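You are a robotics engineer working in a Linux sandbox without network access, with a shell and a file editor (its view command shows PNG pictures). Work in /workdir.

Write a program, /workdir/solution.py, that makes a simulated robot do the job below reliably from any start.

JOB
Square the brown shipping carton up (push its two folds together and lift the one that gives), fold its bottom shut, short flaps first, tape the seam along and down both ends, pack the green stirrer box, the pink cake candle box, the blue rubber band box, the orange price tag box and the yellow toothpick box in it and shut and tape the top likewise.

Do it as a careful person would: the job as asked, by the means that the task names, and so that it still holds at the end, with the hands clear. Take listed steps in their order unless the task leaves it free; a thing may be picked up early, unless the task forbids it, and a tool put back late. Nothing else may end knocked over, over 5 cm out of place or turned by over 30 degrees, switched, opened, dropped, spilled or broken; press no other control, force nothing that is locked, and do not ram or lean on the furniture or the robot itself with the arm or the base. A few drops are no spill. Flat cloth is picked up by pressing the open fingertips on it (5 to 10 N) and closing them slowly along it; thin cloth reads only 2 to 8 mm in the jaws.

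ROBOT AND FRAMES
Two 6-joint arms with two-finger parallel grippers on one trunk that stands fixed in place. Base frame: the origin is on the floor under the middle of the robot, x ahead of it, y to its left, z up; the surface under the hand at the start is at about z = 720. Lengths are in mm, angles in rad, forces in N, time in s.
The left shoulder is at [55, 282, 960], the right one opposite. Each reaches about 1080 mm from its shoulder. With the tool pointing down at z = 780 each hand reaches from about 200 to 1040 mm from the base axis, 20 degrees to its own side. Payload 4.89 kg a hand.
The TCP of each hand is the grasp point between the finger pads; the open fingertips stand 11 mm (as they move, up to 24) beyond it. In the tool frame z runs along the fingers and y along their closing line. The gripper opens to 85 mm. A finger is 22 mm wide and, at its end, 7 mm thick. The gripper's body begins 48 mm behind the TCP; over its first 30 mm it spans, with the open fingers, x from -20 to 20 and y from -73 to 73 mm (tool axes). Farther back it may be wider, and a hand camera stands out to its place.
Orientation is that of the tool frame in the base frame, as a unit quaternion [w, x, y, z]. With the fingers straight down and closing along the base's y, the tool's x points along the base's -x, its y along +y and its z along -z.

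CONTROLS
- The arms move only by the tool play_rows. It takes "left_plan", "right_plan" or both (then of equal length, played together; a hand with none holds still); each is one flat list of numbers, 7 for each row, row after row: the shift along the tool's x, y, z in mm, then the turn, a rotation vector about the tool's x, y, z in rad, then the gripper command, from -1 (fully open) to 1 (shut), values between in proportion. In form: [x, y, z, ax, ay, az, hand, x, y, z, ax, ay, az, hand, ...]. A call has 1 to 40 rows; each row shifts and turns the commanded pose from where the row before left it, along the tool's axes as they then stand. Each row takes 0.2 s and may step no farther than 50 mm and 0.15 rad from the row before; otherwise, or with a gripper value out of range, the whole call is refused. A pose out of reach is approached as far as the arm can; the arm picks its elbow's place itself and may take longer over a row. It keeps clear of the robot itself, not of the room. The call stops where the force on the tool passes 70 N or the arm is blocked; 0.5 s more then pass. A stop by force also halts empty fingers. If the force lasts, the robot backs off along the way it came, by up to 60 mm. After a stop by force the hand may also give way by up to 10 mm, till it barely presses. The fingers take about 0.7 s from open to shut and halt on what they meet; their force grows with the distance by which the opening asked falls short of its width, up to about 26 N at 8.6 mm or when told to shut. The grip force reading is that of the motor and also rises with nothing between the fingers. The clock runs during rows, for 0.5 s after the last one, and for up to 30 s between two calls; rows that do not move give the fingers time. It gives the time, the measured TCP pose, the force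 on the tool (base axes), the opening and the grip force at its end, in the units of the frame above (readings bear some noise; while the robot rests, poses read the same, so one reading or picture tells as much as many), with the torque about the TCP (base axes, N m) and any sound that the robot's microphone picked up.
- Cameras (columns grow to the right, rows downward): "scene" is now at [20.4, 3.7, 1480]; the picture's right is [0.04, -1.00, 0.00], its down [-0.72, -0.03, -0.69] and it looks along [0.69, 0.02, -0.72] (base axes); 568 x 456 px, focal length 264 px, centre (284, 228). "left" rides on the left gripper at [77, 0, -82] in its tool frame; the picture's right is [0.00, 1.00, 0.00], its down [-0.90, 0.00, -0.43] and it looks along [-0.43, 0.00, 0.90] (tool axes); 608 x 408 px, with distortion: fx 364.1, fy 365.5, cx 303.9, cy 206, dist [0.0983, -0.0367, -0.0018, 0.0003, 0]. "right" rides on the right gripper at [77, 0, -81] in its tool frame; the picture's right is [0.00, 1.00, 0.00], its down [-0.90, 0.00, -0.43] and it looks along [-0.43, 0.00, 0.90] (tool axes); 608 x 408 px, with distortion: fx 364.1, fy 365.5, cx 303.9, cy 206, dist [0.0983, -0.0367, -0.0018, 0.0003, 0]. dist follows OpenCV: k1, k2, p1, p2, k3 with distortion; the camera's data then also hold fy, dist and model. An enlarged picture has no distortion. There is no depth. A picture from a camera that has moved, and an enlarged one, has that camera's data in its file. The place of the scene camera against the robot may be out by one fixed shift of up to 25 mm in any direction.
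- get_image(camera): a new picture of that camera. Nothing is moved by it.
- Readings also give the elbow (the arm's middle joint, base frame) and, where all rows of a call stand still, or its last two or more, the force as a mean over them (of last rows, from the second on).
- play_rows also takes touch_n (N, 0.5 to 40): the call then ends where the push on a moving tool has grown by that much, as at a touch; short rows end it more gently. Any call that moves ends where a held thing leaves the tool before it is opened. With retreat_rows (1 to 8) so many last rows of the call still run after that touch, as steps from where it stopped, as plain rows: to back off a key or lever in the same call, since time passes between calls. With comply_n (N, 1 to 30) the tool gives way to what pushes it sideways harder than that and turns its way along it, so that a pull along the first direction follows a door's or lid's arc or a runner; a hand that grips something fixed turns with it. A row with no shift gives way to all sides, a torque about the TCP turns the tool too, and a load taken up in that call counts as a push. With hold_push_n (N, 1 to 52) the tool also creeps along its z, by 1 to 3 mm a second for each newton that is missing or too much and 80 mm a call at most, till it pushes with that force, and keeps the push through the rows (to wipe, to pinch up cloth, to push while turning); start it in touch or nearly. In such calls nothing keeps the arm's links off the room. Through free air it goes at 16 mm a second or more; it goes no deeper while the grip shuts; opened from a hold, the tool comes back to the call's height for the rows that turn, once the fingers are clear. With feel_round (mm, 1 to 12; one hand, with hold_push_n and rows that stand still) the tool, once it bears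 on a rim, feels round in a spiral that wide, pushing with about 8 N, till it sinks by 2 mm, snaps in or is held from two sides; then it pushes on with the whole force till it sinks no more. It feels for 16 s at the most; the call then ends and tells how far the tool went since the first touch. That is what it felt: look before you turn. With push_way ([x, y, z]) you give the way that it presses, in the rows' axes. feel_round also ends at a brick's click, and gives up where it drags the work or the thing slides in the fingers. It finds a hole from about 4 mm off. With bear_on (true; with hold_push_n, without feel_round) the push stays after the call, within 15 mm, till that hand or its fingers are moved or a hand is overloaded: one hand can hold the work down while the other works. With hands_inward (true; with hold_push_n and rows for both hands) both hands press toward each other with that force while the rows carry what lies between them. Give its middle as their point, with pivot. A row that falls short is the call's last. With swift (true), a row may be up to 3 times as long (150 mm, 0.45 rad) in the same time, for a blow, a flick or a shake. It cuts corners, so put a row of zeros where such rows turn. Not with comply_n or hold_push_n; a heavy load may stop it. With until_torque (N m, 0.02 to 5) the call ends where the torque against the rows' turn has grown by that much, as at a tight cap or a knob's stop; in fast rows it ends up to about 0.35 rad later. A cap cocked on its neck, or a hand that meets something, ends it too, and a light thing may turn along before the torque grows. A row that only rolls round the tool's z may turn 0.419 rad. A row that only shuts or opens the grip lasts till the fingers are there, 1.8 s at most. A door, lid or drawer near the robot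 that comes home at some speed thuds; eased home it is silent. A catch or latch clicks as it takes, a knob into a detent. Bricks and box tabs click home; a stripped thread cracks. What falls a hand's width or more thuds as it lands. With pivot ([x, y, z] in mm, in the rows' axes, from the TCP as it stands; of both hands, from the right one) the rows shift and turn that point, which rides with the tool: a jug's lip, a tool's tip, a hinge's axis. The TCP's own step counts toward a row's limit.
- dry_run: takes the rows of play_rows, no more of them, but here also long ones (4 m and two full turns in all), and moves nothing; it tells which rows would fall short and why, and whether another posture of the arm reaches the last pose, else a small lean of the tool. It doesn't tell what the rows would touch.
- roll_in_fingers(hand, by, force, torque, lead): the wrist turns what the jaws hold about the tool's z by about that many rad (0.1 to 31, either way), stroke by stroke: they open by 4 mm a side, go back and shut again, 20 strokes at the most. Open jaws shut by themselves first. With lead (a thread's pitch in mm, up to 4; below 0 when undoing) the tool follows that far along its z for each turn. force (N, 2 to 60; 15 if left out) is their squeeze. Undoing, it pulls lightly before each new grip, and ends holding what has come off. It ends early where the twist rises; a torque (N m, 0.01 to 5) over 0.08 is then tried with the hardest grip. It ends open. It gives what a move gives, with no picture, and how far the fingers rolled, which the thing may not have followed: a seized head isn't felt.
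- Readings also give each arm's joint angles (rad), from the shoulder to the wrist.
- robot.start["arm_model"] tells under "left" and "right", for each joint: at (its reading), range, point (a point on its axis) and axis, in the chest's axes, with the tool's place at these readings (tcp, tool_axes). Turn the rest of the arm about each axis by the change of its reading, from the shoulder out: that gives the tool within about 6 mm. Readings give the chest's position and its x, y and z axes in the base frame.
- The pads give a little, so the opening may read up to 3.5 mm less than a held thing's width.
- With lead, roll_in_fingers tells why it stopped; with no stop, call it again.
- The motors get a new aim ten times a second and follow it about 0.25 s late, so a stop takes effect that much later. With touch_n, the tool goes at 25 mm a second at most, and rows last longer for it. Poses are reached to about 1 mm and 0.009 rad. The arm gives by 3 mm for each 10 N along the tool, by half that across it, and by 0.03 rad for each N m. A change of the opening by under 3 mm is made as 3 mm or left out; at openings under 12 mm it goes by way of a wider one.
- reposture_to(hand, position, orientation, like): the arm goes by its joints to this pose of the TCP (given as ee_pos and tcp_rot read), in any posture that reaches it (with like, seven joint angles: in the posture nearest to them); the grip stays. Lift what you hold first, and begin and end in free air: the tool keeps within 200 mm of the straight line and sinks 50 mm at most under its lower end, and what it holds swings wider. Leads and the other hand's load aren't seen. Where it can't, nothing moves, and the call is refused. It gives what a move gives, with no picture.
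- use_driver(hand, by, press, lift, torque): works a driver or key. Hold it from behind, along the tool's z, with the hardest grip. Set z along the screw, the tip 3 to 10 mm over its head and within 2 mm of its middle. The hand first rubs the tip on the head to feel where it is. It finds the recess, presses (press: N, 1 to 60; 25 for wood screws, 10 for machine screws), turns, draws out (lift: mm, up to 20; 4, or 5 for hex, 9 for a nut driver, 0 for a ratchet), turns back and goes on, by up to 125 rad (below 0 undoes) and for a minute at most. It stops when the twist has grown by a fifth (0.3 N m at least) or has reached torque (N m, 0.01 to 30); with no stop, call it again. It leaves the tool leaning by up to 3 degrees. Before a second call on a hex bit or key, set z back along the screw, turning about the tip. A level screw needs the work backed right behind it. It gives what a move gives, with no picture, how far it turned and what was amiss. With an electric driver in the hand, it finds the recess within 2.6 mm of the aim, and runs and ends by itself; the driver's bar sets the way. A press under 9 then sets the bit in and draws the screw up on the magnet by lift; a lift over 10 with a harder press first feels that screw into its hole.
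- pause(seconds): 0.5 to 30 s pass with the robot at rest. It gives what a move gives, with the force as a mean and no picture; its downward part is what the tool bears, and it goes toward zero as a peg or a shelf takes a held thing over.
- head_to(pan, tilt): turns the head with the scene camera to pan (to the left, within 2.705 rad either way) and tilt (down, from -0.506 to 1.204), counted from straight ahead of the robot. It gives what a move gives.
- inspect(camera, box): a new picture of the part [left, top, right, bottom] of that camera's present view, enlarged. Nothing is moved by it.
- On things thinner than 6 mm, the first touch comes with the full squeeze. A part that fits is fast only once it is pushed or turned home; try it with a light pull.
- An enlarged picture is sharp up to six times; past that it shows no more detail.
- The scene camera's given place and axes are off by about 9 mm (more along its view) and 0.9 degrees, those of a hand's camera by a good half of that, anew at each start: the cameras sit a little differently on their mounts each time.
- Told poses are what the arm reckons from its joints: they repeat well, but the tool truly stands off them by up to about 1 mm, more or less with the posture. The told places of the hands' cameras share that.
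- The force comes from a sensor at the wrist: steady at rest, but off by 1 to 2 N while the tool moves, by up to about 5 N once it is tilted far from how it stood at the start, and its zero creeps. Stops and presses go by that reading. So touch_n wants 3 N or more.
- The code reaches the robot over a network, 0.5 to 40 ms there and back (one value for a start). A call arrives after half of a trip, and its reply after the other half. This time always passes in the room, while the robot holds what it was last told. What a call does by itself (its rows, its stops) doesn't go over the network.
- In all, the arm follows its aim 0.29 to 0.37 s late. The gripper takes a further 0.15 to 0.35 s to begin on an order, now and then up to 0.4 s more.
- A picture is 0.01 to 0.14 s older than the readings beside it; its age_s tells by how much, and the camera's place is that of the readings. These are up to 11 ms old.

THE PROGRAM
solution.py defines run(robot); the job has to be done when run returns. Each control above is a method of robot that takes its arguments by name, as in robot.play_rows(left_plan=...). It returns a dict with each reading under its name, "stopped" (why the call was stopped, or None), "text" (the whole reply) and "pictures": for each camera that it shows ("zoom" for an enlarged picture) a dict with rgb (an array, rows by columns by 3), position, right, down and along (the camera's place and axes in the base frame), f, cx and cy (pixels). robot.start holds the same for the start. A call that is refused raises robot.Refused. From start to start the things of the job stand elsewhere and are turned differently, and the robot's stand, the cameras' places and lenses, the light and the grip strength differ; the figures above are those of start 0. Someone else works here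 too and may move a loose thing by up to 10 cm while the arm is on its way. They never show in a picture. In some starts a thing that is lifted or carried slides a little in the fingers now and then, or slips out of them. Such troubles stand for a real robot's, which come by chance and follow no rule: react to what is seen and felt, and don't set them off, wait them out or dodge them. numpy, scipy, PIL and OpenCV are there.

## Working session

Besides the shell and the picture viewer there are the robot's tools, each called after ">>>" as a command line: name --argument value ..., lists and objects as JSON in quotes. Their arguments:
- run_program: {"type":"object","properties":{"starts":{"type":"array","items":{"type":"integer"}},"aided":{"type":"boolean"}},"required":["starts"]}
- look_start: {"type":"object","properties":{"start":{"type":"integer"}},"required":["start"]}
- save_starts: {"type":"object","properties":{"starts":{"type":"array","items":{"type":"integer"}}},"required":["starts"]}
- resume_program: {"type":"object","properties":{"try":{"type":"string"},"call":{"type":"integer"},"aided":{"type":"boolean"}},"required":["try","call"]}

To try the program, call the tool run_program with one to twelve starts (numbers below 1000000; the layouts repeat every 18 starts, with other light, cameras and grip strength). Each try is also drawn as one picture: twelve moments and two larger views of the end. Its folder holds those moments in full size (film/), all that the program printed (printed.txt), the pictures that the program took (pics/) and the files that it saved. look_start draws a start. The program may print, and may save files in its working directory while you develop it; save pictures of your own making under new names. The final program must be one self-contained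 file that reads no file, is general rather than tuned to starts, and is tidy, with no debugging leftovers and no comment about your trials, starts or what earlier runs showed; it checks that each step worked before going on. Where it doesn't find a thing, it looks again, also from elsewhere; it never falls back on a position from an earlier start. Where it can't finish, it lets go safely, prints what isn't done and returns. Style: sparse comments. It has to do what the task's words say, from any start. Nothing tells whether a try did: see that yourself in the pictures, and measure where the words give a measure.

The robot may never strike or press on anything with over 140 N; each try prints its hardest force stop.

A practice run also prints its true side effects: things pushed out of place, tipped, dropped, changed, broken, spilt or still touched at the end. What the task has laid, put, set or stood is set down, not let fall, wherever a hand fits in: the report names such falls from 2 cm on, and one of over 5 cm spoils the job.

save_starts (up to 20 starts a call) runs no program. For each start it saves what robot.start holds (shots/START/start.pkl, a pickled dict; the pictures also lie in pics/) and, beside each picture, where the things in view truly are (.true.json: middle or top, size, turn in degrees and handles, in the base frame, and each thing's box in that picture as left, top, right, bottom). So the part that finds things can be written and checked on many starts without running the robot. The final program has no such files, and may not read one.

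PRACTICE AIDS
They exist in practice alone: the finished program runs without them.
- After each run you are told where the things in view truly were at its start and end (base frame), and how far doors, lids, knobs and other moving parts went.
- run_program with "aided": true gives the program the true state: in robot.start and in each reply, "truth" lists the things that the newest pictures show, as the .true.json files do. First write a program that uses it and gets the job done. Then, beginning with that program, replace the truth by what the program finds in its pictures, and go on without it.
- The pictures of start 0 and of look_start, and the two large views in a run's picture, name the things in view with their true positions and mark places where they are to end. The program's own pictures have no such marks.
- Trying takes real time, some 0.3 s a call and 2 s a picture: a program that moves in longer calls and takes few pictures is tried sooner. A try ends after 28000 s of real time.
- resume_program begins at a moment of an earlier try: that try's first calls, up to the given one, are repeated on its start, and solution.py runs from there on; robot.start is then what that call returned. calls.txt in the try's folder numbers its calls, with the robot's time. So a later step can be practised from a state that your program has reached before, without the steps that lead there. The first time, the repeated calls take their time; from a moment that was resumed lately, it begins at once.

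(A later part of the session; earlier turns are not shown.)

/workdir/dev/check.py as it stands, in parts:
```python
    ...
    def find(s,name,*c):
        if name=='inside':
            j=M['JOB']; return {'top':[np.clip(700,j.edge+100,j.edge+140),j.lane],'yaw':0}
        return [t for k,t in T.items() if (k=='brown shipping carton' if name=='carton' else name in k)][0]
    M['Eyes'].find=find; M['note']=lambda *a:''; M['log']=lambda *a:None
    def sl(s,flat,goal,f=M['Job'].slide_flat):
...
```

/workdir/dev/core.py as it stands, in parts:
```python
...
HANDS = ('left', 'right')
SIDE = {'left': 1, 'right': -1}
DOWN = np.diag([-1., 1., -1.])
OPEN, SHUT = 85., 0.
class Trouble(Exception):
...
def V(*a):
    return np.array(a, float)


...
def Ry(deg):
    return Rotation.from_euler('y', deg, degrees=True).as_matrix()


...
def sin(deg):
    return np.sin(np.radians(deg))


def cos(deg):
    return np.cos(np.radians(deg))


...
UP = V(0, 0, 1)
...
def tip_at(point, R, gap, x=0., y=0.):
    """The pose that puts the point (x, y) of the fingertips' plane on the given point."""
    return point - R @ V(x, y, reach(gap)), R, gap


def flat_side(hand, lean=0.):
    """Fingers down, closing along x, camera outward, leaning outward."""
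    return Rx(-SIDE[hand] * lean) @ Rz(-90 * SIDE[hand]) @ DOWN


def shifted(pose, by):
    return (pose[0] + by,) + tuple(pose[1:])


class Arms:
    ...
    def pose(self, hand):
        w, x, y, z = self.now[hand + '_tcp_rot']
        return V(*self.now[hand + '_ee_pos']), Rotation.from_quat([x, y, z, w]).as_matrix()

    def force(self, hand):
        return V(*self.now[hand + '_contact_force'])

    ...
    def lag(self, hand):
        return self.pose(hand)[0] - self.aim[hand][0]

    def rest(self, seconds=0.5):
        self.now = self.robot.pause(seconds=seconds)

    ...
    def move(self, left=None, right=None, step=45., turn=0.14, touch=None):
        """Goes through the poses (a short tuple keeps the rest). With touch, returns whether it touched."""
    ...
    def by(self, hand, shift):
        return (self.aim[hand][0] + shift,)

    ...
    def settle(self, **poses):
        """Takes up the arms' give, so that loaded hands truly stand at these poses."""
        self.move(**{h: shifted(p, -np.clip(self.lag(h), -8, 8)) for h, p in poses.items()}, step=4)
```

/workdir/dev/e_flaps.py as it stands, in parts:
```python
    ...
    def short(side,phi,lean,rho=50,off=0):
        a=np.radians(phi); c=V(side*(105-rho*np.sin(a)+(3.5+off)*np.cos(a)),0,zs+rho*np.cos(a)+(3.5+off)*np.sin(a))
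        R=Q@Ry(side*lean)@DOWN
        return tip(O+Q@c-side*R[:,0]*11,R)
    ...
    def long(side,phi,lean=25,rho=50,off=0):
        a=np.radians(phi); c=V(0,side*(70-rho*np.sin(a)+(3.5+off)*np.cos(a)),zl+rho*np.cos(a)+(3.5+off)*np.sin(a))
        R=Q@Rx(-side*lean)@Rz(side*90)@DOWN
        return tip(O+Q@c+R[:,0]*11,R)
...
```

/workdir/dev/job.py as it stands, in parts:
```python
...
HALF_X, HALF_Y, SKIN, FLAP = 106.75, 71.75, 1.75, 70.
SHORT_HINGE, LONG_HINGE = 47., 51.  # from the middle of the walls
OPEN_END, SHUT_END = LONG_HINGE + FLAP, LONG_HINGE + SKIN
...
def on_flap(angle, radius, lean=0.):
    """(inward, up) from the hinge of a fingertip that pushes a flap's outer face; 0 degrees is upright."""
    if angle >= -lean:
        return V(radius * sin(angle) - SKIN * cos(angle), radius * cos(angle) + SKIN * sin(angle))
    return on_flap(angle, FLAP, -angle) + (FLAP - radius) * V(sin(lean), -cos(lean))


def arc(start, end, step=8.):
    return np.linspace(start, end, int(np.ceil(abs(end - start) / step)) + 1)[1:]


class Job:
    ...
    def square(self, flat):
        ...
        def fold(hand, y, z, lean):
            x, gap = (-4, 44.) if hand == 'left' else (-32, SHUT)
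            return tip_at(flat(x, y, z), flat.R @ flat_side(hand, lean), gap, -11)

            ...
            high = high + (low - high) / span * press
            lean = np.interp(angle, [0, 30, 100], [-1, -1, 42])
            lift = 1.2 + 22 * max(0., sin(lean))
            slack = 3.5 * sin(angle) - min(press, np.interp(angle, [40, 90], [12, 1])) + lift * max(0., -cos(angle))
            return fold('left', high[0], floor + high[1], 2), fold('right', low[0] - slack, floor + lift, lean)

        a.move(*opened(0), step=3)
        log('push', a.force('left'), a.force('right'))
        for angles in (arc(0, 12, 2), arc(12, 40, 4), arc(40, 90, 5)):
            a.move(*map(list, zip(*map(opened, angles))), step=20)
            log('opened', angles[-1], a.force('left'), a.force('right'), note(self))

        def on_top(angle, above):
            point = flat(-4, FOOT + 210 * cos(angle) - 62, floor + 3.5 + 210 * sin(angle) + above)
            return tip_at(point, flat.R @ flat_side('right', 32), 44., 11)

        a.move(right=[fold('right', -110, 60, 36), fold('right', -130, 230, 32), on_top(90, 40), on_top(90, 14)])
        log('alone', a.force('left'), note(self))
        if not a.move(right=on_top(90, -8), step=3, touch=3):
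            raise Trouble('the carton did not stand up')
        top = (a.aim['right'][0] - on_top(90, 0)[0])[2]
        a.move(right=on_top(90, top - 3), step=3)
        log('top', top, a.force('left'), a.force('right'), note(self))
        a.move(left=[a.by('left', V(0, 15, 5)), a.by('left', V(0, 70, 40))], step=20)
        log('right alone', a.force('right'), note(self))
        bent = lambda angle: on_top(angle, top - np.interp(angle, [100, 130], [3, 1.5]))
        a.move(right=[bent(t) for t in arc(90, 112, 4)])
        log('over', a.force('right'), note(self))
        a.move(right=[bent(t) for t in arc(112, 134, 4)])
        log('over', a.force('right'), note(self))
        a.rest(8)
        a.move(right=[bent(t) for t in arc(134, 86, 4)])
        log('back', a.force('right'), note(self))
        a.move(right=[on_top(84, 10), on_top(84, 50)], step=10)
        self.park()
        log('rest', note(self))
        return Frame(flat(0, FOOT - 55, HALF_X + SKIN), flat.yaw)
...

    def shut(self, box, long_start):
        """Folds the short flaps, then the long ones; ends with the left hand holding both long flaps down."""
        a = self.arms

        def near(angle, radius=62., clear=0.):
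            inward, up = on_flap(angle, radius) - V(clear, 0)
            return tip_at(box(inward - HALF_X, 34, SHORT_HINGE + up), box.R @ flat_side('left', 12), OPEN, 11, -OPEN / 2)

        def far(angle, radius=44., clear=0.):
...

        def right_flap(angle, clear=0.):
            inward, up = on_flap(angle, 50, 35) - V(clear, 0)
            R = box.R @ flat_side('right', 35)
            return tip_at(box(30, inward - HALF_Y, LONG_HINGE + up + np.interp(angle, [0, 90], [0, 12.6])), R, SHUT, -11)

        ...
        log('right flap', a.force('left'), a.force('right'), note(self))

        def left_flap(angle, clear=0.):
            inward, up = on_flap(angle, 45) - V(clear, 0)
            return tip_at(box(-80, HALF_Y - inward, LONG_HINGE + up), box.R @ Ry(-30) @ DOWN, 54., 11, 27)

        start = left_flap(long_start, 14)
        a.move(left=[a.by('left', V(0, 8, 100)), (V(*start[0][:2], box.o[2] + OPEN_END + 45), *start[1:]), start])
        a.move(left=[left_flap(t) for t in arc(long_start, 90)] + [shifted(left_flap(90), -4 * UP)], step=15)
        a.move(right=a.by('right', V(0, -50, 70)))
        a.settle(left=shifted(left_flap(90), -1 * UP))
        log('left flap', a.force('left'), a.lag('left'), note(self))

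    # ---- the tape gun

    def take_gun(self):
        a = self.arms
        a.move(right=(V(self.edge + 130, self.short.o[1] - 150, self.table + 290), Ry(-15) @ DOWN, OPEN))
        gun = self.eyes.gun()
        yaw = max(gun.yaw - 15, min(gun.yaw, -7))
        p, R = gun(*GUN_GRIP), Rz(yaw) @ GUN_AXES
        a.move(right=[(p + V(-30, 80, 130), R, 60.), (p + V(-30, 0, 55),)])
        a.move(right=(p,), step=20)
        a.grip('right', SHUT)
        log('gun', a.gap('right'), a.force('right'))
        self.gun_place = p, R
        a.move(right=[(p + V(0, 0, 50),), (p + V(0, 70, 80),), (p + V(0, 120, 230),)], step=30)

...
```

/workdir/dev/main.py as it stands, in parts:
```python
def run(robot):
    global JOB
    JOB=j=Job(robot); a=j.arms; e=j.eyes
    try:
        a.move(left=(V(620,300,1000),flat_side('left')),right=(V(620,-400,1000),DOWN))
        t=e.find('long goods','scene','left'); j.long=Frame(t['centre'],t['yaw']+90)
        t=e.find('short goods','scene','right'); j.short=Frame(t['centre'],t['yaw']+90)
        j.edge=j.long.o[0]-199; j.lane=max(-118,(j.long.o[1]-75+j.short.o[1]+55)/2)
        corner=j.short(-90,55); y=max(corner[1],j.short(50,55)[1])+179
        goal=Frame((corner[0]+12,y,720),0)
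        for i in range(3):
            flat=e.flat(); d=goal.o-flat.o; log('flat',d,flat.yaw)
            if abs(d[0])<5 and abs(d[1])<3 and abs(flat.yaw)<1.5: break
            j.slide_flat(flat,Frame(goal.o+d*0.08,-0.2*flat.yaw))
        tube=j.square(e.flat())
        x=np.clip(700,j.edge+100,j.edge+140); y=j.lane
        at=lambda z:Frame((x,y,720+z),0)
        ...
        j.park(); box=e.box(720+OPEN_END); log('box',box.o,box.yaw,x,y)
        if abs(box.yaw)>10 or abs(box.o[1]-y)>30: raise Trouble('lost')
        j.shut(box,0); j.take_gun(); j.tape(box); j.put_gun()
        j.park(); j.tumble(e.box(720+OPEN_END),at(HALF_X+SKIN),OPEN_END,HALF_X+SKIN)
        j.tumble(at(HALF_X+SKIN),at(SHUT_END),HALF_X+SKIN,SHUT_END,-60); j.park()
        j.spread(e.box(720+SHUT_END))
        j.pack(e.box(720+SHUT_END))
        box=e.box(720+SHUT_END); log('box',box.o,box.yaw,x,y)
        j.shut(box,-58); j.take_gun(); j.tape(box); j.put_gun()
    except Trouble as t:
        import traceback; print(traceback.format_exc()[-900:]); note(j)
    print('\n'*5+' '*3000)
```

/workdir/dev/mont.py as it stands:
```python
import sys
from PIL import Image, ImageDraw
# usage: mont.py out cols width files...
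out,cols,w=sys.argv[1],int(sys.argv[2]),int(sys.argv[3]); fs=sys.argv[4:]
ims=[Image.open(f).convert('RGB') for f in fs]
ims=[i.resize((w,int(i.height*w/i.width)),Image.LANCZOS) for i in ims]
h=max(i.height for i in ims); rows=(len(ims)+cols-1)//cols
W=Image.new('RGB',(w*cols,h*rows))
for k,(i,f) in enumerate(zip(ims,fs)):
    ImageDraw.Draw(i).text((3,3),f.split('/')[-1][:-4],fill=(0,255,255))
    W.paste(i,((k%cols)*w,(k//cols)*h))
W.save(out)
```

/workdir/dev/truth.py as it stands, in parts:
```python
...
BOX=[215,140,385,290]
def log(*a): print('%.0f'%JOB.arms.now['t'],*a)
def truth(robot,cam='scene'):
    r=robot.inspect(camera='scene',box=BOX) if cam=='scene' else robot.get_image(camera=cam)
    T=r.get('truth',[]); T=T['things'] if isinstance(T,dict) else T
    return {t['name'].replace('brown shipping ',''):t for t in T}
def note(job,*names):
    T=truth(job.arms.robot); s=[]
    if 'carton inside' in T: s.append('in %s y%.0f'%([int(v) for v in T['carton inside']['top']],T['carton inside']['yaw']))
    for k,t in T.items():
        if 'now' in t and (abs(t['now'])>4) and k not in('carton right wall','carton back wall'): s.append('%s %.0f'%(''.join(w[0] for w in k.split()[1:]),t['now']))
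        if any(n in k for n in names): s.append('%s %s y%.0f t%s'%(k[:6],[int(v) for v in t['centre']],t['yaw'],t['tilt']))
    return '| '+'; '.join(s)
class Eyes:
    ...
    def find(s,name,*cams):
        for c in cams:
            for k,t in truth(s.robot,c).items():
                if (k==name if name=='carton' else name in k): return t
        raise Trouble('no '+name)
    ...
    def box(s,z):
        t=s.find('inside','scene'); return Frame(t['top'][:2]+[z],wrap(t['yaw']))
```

View /tmp/m.png

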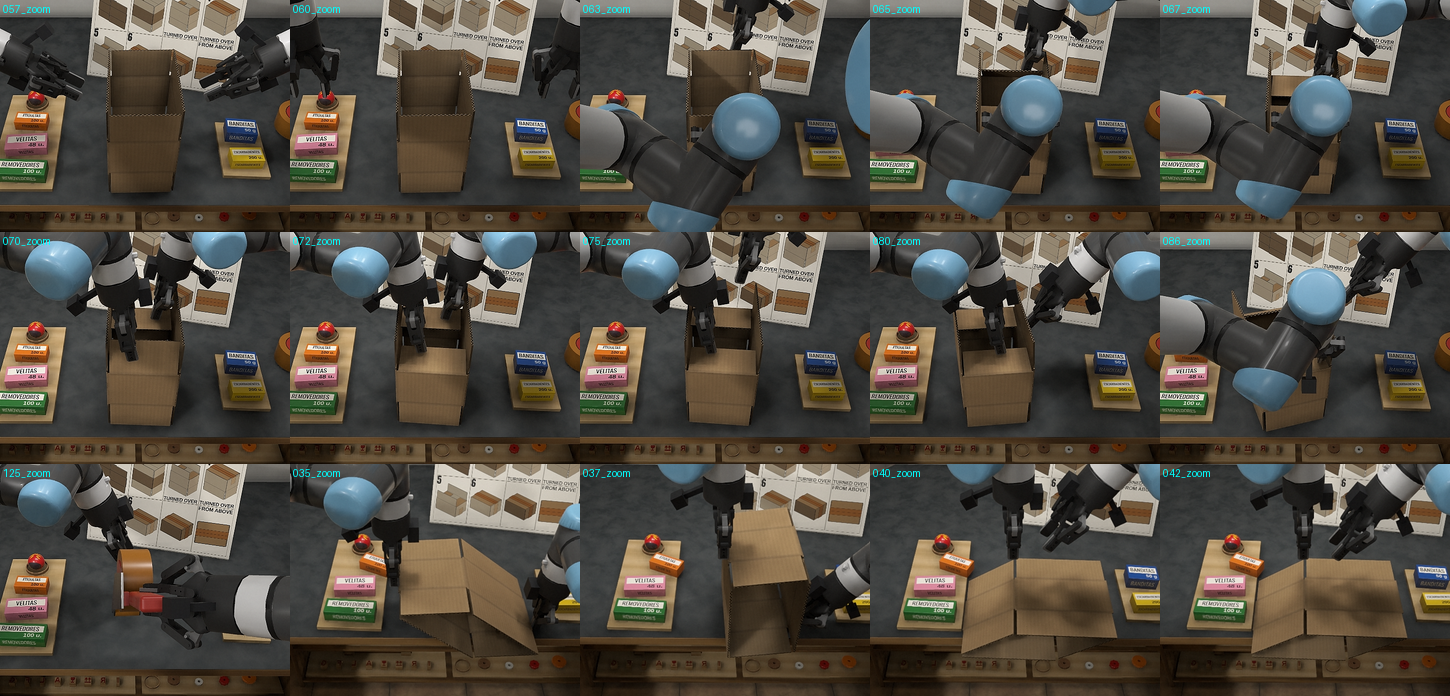

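```bash
cd /workdir; python3 - <<'E'
s=open('dev/job.py').read()
s=s.replace("arc(40, 90, 5)):","arc(40, 100, 5)):")
s=s.replace("fold('right', -130, 230, 32), on_top(90, 40), on_top(90, 14)]","fold('right', -150, 230, 32), on_top(100, 40), on_top(100, 14)]")
s=s.replace("on_top(90, -8)","on_top(100, -8)").replace("on_top(90, 0)","on_top(100, 0)").replace("on_top(90, top - 3)","on_top(100, top - 3)")
s=s.replace("np.interp(angle, [100, 130], [3, 1.5])","np.interp(angle, [100, 125], [3, 1])").replace("arc(90, 112, 4)","arc(100, 116, 4)").replace("arc(112, 134, 4)","arc(116, 134, 4)")
i=s.index("        def right_flap"); j=s.index("        def left_flap")
s=s[:i]+'''        def right_flap(angle, press):
            """The fingers' end bears on the flap's top edge, which keeps the carton from sliding away."""
            lean = np.clip(33 - angle, 22, 55)
            radius = np.interp(angle, [50, 90], [FLAP, 50])
            touch = min(11, (FLAP - radius) / sin(angle + lean)) if angle + lean < 90 else -11
            off = SKIN + touch * cos(angle + lean)
            inward, up = radius * sin(angle) - off * cos(angle), radius * cos(angle) + off * sin(angle)
            R = box.R @ flat_side('right', lean)
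            return tip_at(box(30, inward - HALF_Y, LONG_HINGE + up) + press * R[:, 2], R, SHUT)

        start = right_flap(long_start, -30)
        a.move(right=[(V(*start[0][:2], box.o[2] + OPEN_END + 70), start[1]), start, right_flap(long_start, -8)])
        a.move(right=right_flap(long_start, 3.5), step=3)
        log('edge', a.force('left'), a.force('right'), note(self))
        for angles in (arc(long_start, 20, 5), arc(20, 50, 6), arc(50, 90, 6)):
            a.move(right=[right_flap(t, 3.5) for t in angles], step=15)
            log('right flap', a.force('left'), a.force('right'), note(self))
        a.move(right=a.by('right', -3.5 * UP), step=3)
        log('right flap', a.force('left'), a.force('right'), note(self))

'''+s[j:]
s=s.replace("""        a.move(left=[left_flap(t) for t in arc(long_start, 90)] + [shifted(left_flap(90), -4 * UP)], step=15)
""","""        log('left ready', a.force('left'), a.force('right'), note(self))
        a.move(left=[left_flap(t) for t in arc(long_start, 40)], step=15)
        log('left half', a.force('left'), a.force('right'), note(self))
        a.move(left=[left_flap(t) for t in arc(40, 90)] + [shifted(left_flap(90), -6 * UP)], step=15)
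        log('left down', a.force('left'), a.force('right'), note(self))
""")
s=s.replace("""        a.settle(left=shifted(left_flap(90), -1 * UP))
""","")
s=s.replace("inward, up = on_flap(angle, 45) - V(clear, 0)","inward, up = on_flap(angle, np.interp(angle, [20, 80], [58, 45])) - V(clear, 0)")
s=s.replace("""    def shut(self, box, long_start):""","""    def gather(self, box):
        \"\"\"Brings the spread long flaps upright again.\"\"\"
        a = self.arms

        def outside(angle, clear=0.):
            inward, up = on_flap(angle, 58) - V(clear, 0)
            return [tip_at(box(0, SIDE[h] * (HALF_Y - inward), LONG_HINGE + up), box.R @ flat_side(h, 3), SHUT, -11)
                    for h in HANDS]

        def both(*poses, **options):
            a.move(*map(list, zip(*poses)), **options)

        both([shifted(p, 90 * UP) for p in outside(-65, 12)], outside(-65, 12))
        both(*map(outside, arc(-65, 6)), step=12)
        log('gather', a.force('left'), a.force('right'), note(self))
        a.rest(4)
        both(*map(outside, arc(6, -45, 10)), [shifted(p, 80 * UP) for p in outside(-45, 12)])
        log('gathered', note(self))

    def shut(self, box, long_start):""")
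open('dev/job.py','w').write(s)
s=open('dev/main.py').read()
s=s.replace("        j.shut(box,-58); j.take_gun()","        j.gather(box); j.shut(e.box(720+SHUT_END),e.flap()); j.take_gun()")
open('dev/main.py','w').write(s)
s=open('dev/truth.py').read()
s+="""    def flap(s):
        return s.find('back top flap','scene')['now']
"""
s=s.replace("def note(job,*names):","def note(job,*names):")
open('dev/truth.py','w').write(s)
s=open('dev/check.py').read()
s=s.replace("        if name=='inside':","        if 'flap' in name: return {'now':-25}\n        if name=='inside':")
open('dev/check.py','w').write(s)
s=open('dev/job.py').read()
s=s.replace("""        log('left flap', a.force('left'), a.lag('left'), note(self))
""","""        log('left flap', a.force('left'), a.lag('left'), note(self))
        self.eyes.check_shut()
""")
open('dev/job.py','w').write(s)
open('dev/truth.py','a').write("""    def check_shut(s):
        T=truth(s.robot); a=[t['now'] for k,t in T.items() if 'flap' in k and k.split()[1] in('front','back') and t['centre'][2]>800]
        if a and min(a)<70: raise Trouble('not shut')
""")
s=open('dev/check.py').read()
s=s.replace("M['Eyes'].find=find;","M['Eyes'].find=find; M['Eyes'].check_shut=lambda s:0;")
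open('dev/check.py','w').write(s)
E
python3 dev/check.py 0 4 15 13
```

```text
== 0 edge 551 t 390: square:260 close b 137; shut:398 close b 121
== 4 edge 635 t 391: square:260 close b 137; shut:398 close b 121; tumble:300 low l 798; pack_one:517 stretch l 0.309
== 15 edge 548 t 390: square:260 close b 137; shut:398 close b 121; tumble:300 low l 798; tape:487 limit q3 r 0.131; feel:453 limit q3 r 0.127; tape:489 fast r -0.464
== 13 edge 651 t 391: square:260 close b 137; shut:398 close b 121; tape:469 stretch r 0.295; tumble:300 low l 800
```

```bash
cd /workdir; python3 - <<'E'
import cv2,glob,numpy as np
ims=[]
for n in range(18):
    f=sorted(glob.glob('shots/%d/pics/*scene.png'%n))[0]; im=cv2.imread(f)[90:310,140:470]
    im=cv2.resize(im,None,fx=0.9,fy=0.9,interpolation=cv2.INTER_AREA); cv2.putText(im,str(n),(3,14),0,0.5,(255,255,0),1); ims.append(im)
ims+=[0*ims[0]]*2
cv2.imwrite('/tmp/m.png',np.vstack([np.hstack(ims[i:i+5]) for i in range(0,20,5)]))
E
```

```text
(no output)
```

View /tmp/m.png

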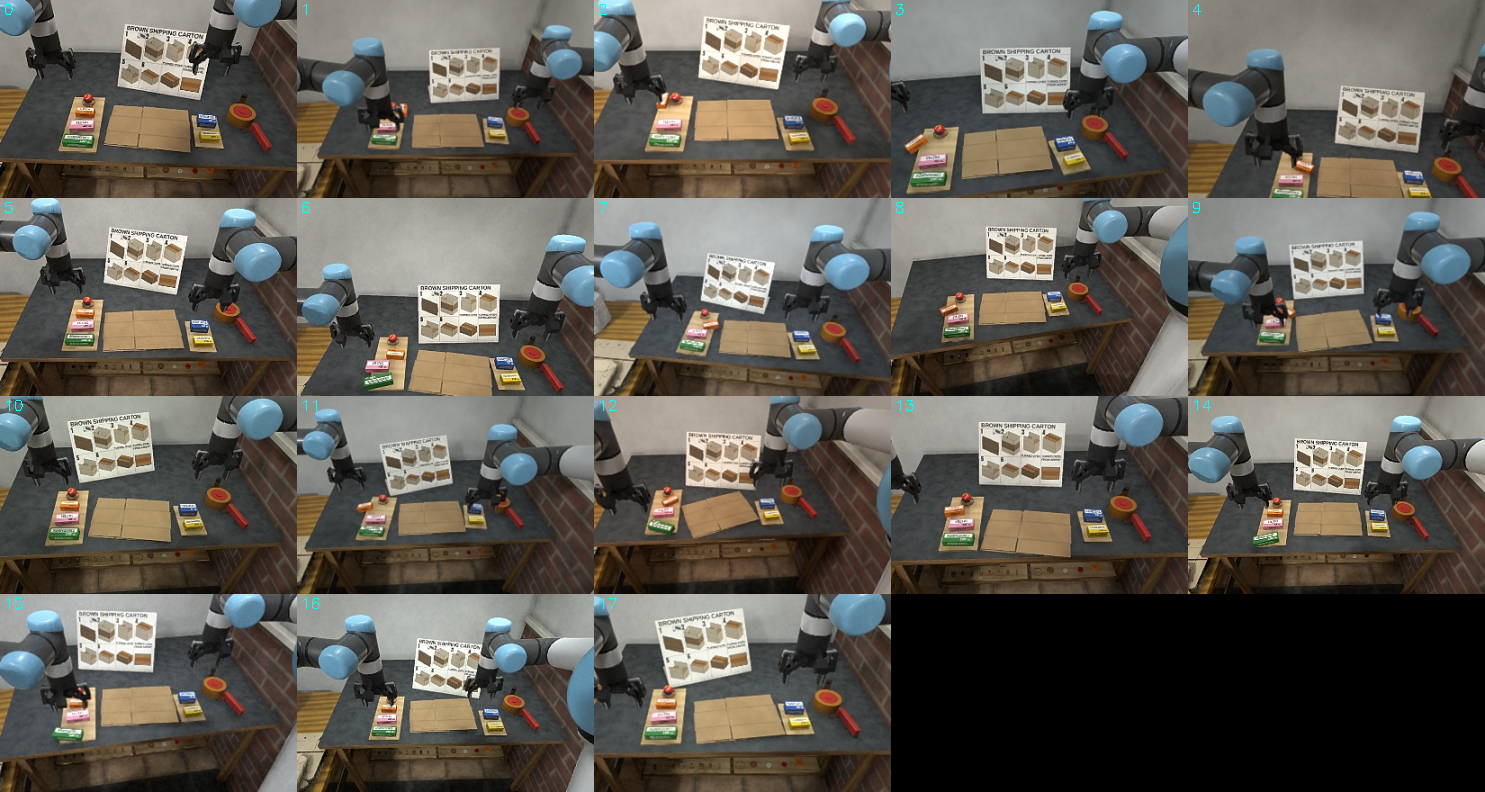

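```bash
cd /workdir; python3 - <<'E'
s=open('dev/core.py').read()
s=s.replace("def shifted(pose, by):",'''def looking_at(point, R, distance):
    """The pose with these axes whose camera looks at the point."""
    return point - R @ (V(77, 0, -82) + distance * V(-0.43, 0, 0.9)), R


def shifted(pose, by):''')
open('dev/core.py','w').write(s)
s=open('dev/truth.py').read()
s=s.replace("""def truth(robot,cam='scene'):
    r=robot.inspect(camera='scene',box=BOX) if cam=='scene' else robot.get_image(camera=cam)
    T=r.get('truth',[]); T=T['things'] if isinstance(T,dict) else T
""","""REC=[]
def dump():
    import pickle; pickle.dump(REC,open('rec.pkl','wb'))
def truth(robot,cam='scene',tag=None,box=None):
    r=robot.inspect(camera='scene',box=box or BOX) if cam=='scene' else robot.get_image(camera=cam)
    T=r.get('truth',[]); T=T['things'] if isinstance(T,dict) else T
    if tag and 'pictures' in r:
        p=dict(next(iter(r['pictures'].values()))); p['rgb']=cv2.imencode('.png',p['rgb'])[1]
        REC.append(dict(tag=tag,cam=cam,pic=p,truth=T,t=JOB.arms.now['t'],poses={h:JOB.arms.pose(h) for h in HANDS}))
""")
s=s.replace("T=truth(job.arms.robot); s=[]","T=truth(job.arms.robot,tag='note'); s=[]")
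s=s.replace("truth(s.robot,c).items()","truth(s.robot,c,tag=name).items()")
open('dev/truth.py','w').write(s)
s=open('dev/main.py').read()
s=s.replace("a.move(left=(V(620,300,1000),flat_side('left')),right=(V(620,-400,1000),DOWN))","a.move(left=(V(560,400,1000),DOWN,OPEN),right=(V(560,-480,1000),DOWN,OPEN))\n        truth(robot,tag='wide',box=[150,110,450,330])")
s=s.replace("        corner=j.short(-90,55)","""        a.move(left=looking_at(j.long(0,-60),DOWN,380),right=looking_at(j.short(20,40),DOWN,380))
        for h in HANDS: truth(robot,h,tag='v1')
        a.move(left=looking_at(j.long(-30,-40),flat_side('left'),380),right=looking_at(j.short(-30,40),flat_side('right'),380))
        for h in HANDS: truth(robot,h,tag='v2')
        corner=j.short(-90,55)""")
s=s.replace("    print('\\n'*5","    dump(); print('\\n'*5")
open('dev/main.py','w').write(s)
s=open('dev/check.py').read()
s=s.replace("M['note']=lambda *a:'';","M['note']=lambda *a:''; M['truth']=M['dump']=lambda *a,**k:0;")
open('dev/check.py','w').write(s)
s=open('dev/job.py').read()
s=s.replace("a.move(right=(V(self.edge + 130, self.short.o[1] - 150, self.table + 290), Ry(-15) @ DOWN, OPEN))","a.move(right=looking_at(self.short(40, -150), DOWN, 400) + (OPEN,))")
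open('dev/job.py','w').write(s)
E
python3 dev/check.py 0 4 15 13
```

```text
== 0 edge 551 t 395: square:265 close b 137; shut:403 close b 121
== 4 edge 635 t 397: square:265 close b 137; shut:403 close b 121; tumble:305 low l 798; pack_one:522 stretch l 0.309
== 15 edge 548 t 396: square:265 close b 137; shut:403 close b 121; tumble:305 low l 798; tape:492 limit q3 r 0.131; feel:458 limit q3 r 0.127; tape:494 fast r -0.464
== 13 edge 651 t 396: square:265 close b 137; shut:403 close b 121; tape:474 stretch r 0.295; tumble:305 low l 800
```

>>> run_program --starts '[0,4]' --aided true

```text
start 0: the program ran to its end; ended at 235 s after 157 calls; force stops 0; side effects: none; picture: runs/019_start0/film.png
truly, at the start (base frame, mm): brown shipping carton middle [739.0, 10.0, 722.0], turned -96.0 degrees; green stirrer box middle [625.0, 222.0, 747.0], turned -92.0 degrees; brown shipping carton inside top [695.0, 14.0, 793.0], turned -96.0 degrees; pink cake candle box middle [710.0, 222.0, 745.0], turned -86.0 degrees; blue rubber band box middle [755.0, -306.0, 749.0], turned -96.0 degrees; orange price tag box middle [792.0, 222.0, 746.0], turned -93.0 degrees; yellow toothpick box middle [665.0, -302.0, 747.0], turned -90.0 degrees; long goods board middle [750.0, 222.0, 730.0], turned -90.0 degrees; short goods board middle [713.0, -304.0, 726.0], turned -93.0 degrees; brown shipping carton right bottom flap middle [640.0, -156.0, 724.0], turned to -0.0 degrees (shut 90.0, open 0.0); brown shipping carton back wall middle [726.0, -129.0, 731.0], turned to 178.0 degrees (shut 90.0, open 0.0); brown shipping carton back bottom flap middle [640.0, -121.0, 731.0], turned to 0.0 degrees (shut 90.0, open 0.0); rubber ball middle [875.0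, 222.0, 754.0], turned -90.0 degrees; brown shipping carton back top flap middle [812.0, -138.0, 731.0], turned to 0.0 degrees (shut 90.0, open 0.0); brown shipping carton left bottom flap middle [661.0, 53.0, 728.0], turned to 0.0 degrees (shut 90.0, open 0.0); brown shipping carton left wall middle [743.0, 45.0, 728.0], turned to 2.0 degrees (shut 90.0, open 0.0)
truly, at the end (base frame, mm): brown shipping carton middle [679.0, 20.0, 829.0], turned -91.0 degrees; green stirrer box middle [625.0, 222.0, 747.0], turned -92.0 degrees; brown shipping carton inside top [723.0, -52.0, 829.0], turned -91.0 degrees; pink cake candle box middle [710.0, 222.0, 745.0], turned -86.0 degrees; orange price tag box middle [792.0, 222.0, 746.0], turned -93.0 degrees; yellow toothpick box middle [666.0, -302.0, 747.0], turned -90.0 degrees; brown shipping carton right wall middle [679.0, -52.0, 935.0], turned to 89.9 degrees (shut 90.0, open 0.0); brown shipping carton right top flap middle [596.0, -51.0, 935.0], turned to 0.1 degrees (shut 90.0, open 0.0); brown shipping carton right bottom flap middle [727.0, -53.0, 900.0], turned to 86.7 degrees (shut 90.0, open 0.0); brown shipping carton back bottom flap middle [752.0, -97.0, 829.0], turned to 49.8 degrees (shut 90.0, open 0.0); brown shipping carton front bottom flap middle [752.0, -8.0, 829.0], turned to 50.4 degrees (shut 90.0, open 0.0); brown shipping carton front top flap middle [593.0, 20.0, 829.0], turned to 1.1 degrees (shut 90.0, open 0.0); brown shipping carton back wall middle [678.0, -124.0, 828.0], turned to 90.1 degrees (shut 90.0, open 0.0); brown shipping carton back top flap middle [592.0, -122.0, 828.0], turned to 1.2 degrees (shut 90.0, open 0.0); brown shipping carton left bottom flap middle [727.0, -52.0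, 757.0], turned to 86.8 degrees (shut 90.0, open 0.0); brown shipping carton left wall middle [679.0, -52.0, 722.0], turned to 89.9 degrees (shut 90.0, open 0.0)
truly, parts that move: brown shipping carton right bottom flap turns from 90 (shut) to 0 (open) degrees: -0 at the start, -0 to 90 on the way, 86.7 at the end; brown shipping carton back wall turns from 90 (shut) to 0 (open) degrees: 178 at the start, 46.2 to 178 on the way, 90.1 at the end; brown shipping carton back bottom flap turns from 90 (shut) to 0 (open) degrees: 0 at the start, 0 to 90.3 on the way, 49.8 at the end; brown shipping carton back top flap turns from 90 (shut) to 0 (open) degrees: 0 at the start, 0 to 4.4 on the way, 1.2 at the end; brown shipping carton left bottom flap turns from 90 (shut) to 0 (open) degrees: 0 at the start, 0 to 91.9 on the way, 86.8 at the end; brown shipping carton left wall turns from 90 (shut) to 0 (open) degrees: 2 at the start, 2 to 133.8 on the way, 89.9 at the end; lid left corner tab turns from 85 (shut) to 0 (open) degrees: -0 at the start, -0 to -0 on the way, -0 at the end; brown shipping carton front bottom flap turns from 90 (shut) to 0 (open) degrees: 0 at the start, 0 to 90.3 on the way, 50.4 at the end

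start 4: the program ran to its end; ended at 3 s after 6 calls; force stops 0; side effects: none; picture: runs/019_start4/film.png
truly, at the start (base frame, mm): brown shipping carton middle [849.0, -99.0, 722.0], turned -93.0 degrees; green stirrer box middle [709.0, 123.0, 747.0], turned -94.0 degrees; brown shipping carton inside top [805.0, -96.0, 793.0], turned -93.0 degrees; pink cake candle box middle [794.0, 120.0, 745.0], turned -88.0 degrees; blue rubber band box middle [828.0, -400.0, 749.0], turned -95.0 degrees; orange price tag box middle [875.0, 71.0, 746.0], turned -115.0 degrees; yellow toothpick box middle [739.0, -396.0, 747.0], turned -89.0 degrees; short goods board middle [787.0, -398.0, 726.0], turned -92.0 degrees; brown shipping carton right bottom flap middle [756.0, -269.0, 724.0], turned to -0.0 degrees (shut 90.0, open 0.0); brown shipping carton back bottom flap middle [754.0, -234.0, 731.0], turned to 0.0 degrees (shut 90.0, open 0.0); red tape gun middle [849.0, -576.0, 749.0], turned 4.0 degrees; brown shipping carton back wall middle [841.0, -239.0, 731.0], turned to 178.0 degrees (shut 90.0, open 0.0); brown shipping carton left bottom flap middle [769.0, -59.0, 728.0], turned to 0.0 degrees (shut 90.0, open 0.0); long goods board middle [834.0, 118.0, 730.0], turned -92.0 degrees; brown shipping carton front bottom flap middle [763.0, -94.0, 722.0], turned to 0.0 degrees (shut 90.0, open 0.0)
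truly, at the end (base frame, mm): brown shipping carton middle [849.0, -99.0, 722.0], turned -93.0 degrees; green stirrer box middle [709.0, 123.0, 747.0], turned -94.0 degrees; brown shipping carton inside top [805.0, -96.0, 793.0], turned -93.0 degrees; pink cake candle box middle [794.0, 120.0, 745.0], turned -88.0 degrees; blue rubber band box middle [828.0, -400.0, 749.0], turned -95.0 degrees; orange price tag box middle [875.0, 71.0, 746.0], turned -115.0 degrees; yellow toothpick box middle [739.0, -396.0, 747.0], turned -89.0 degrees; short goods board middle [787.0, -398.0, 726.0], turned -92.0 degrees; lid left corner tab middle [625.0, 547.0, 644.0], turned to -0.0 degrees (shut 85.0, open 0.0); lid front flap middle [481.0, 542.0, 644.0], turned to 16.5 degrees (shut 74.0, open 0.0); lid front flap middle [482.0, 540.0, 639.0], turned to 9.6 degrees (shut 74.0, open 0.0); lid left corner tab middle [627.0, 547.0, 638.0], turned to -0.0 degrees (shut 85.0, open 0.0); brown shipping carton right bottom flap middle [756.0, -269.0, 724.0], turned to -0.0 degrees (shut 90.0, open 0.0); lid left corner tab middle [625.0, 548.0, 634.0], turned to -0.1 degrees (shut 85.0, open 0.0); lid front flap middle [480.0, 540.0, 634.0], turned to 4.6 degrees (shut 74.0, open 0.0); lid left corner tab middle [623.0, 546.0, 630.0], turned to -0.1 degrees (shut 85.0, open 0.0)
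truly, parts that move: brown shipping carton right bottom flap turns from 90 (shut) to 0 (open) degrees: -0 at the start, -0 to -0 on the way, -0 at the end; brown shipping carton back bottom flap turns from 90 (shut) to 0 (open) degrees: 0 at the start, 0 to 0 on the way, 0 at the end; brown shipping carton back wall turns from 90 (shut) to 0 (open) degrees: 178 at the start, 178 to 178 on the way, 178 at the end; brown shipping carton left bottom flap turns from 90 (shut) to 0 (open) degrees: 0 at the start, 0 to 0 on the way, 0 at the end; brown shipping carton front bottom flap turns from 90 (shut) to 0 (open) degrees: 0 at the start, 0 to 0 on the way, 0 at the end; lid left corner tab turns from 85 (shut) to 0 (open) degrees: -0 at the start, -0 to -0 on the way, -0 at the end; lid front flap turns from 74 (shut) to 0 (open) degrees: 16.5 at the start, 16.5 to 16.5 on the way, 16.5 at the end; lid front flap turns from 74 (shut) to 0 (open) degrees: 9.6 at the start, 9.6 to 9.6 on the way, 9.6 at the end
```

```bash
cd /workdir; for s in 0; do grep -v '^ *$' runs/019_start$s/printed.txt | grep -v -e '^  File' -e '^    ' | cut -c1-150 | sed -n '8,12p;25,80p'; done; python3 dev/mont.py /tmp/m.png 5 290 $(ls runs/019_start0/pics/*zoom.png | tail -15)
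```

```text
43 opened 100.0 [0.6 0.6 6.1] [ 0.5 -0.9 -1.9] | in [595, -66, 816] y92; lw 105
46 alone [ 0.3 -0.4  6.3] | in [595, -66, 816] y92; lw 99
49 top 3.993560953274482 [0.4 0.1 1.6] [-0.5 -0.3  6.1] | in [595, -66, 816] y92; lw 99
51 right alone [-0.9  0.2  6.5] | in [595, -66, 816] y92; lw 99
52 over [ 0.1 -1.4  5.9] | in [596, -89, 789] y92; lw 115
105 short [1.  0.3 4.6] [ 1.8 -0.2  3.8] | in [695, -51, 886] y178; rbf 88; lbf 89; lw 87
108 edge [0.7 0.3 4.6] [-0.4 -0.6  7. ] | in [695, -51, 886] y178; rbf 88; lbf 90; lw 87
110 right flap [0.2 2.2 4.3] [ 2.  -2.8  6. ] | in [695, -50, 886] y178; bbf 20; rbf 88; lbf 90; lw 87
112 right flap [0.2 0.8 4. ] [ 2.8 -1.   4.8] | in [695, -50, 886] y178; bbf 51; rbf 89; lbf 90; lw 87
114 right flap [ 0.6 -0.3  2.1] [1.1 3.9 8. ] | in [695, -53, 886] y178; bbf 90; lbf 90; rbf 90; lw 87
115 right flap [-0.8  0.3  2.2] [-0.6  2.6 13.7] | in [695, -53, 886] y178; bbf 90; lbf 90; rbf 90; lw 87
119 left ready [-0.7  1.4 -0.5] [-0.8  2.3 14.1] | in [695, -53, 886] y178; bbf 90; lbf 90; rbf 90; lw 87
120 left half [-0.1  5.8  5.9] [-1.7 -1.9 13.9] | in [695, -55, 886] y178; bbf 90; lbf 90; rbf 90; fbf 33; lw 87
123 left down [-0.9  2.5  5.2] [-0.8  0.8 13.8] | in [695, -54, 886] y178; rbf 90; bbf 90; lbf 90; fbf 87; lw 87
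124 left flap [-0.8  3.2  8.5] [ 1.7 -0.9  7.6] | in [695, -55, 886] y178; rbf 90; bbf 87; fbf 86; lbf 90; lw 87
127 gun at [758, -478, 749] 8
133 gun 22.0 [ 0.  -2.7  2.4]
144   roll 120 -9 off -1.8 push 4.5 gap 22.0 [-3.4  2.6  6.6]
145   roll 120 11 off -1.6 push 4.3 gap 22.0 [-3.7  2.5  6.8]
146   roll 120 31 off -1.4 push 3.7 gap 22.0 [-4.1  2.4  7. ]
147   roll 120 51 off -1.0 push 3.1 gap 22.0 [-3.7  2.4  7. ]
152   roll 108 65 off -1.4 push 4.8 gap 22.0 [-1.   1.6  2.2]
153   roll 81 65 off -0.6 push 3.1 gap 22.0 [-1.   0.7  2.6]
155   roll 46 65 off 0.7 push 6.4 gap 22.0 [-0.4  0.1  2.5]
156   roll 11 65 off 0.9 push 7.1 gap 22.0 [-0.7  0.   2.5]
158   roll -24 65 off 0.8 push 7.3 gap 22.0 [-0.5  0.1  2.4]
164   roll -49 65 off 0.7 push 6.6 gap 22.0 [ 0.3 -0.3  0.1]
166   roll -74 65 off 0.9 push 4.2 gap 22.0 [0.6 0.1 0. ]
169   roll -101 65 off 1.8 push 5.6 gap 22.0 [ 0.  -0.3 -0.2]
180   roll -118 47 off 4.3 push 3.2 gap 22.0 [ 1.6 -0.6  3.8]
181   roll -118 31 off 4.9 push 3.1 gap 22.0 [ 1.3 -0.5  4.2]
182   roll -118 11 off 5.6 push 2.9 gap 22.0 [ 1.  -0.7  4.3]
184   roll -118 -9 off 6.3 push 3.8 gap 22.0 [ 1.6 -0.6  4.3]
187 taped | in [694, -56, 886] y179; fbf 51; rbf 87; lbf 87; bbf 50; lw 90
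194 gun down [ 1.4 -1.1  2.9]
207 squeeze [-2.6 10.6 -2.3] [  1.  -10.   -2.3]
210 turned [ 2.1 11.4 -3.4] [ -2.5 -10.1   2.8]
214 tumbled | in [733, -48, 829] y-88; bbf 49; fbf 49; lbf 87
219 squeeze [-2.4 11.7 -1. ] [  0.3 -10.5  -1. ]
222 turned [-1.   8.8  4.2] [ 1.8 -8.   5.2]
226 tumbled | in [723, -52, 829] y-91; bbf 50; fbf 50; lbf 87
Traceback (most recent call last):
<run_path>.Trouble: the left hand fell short of its aim
```

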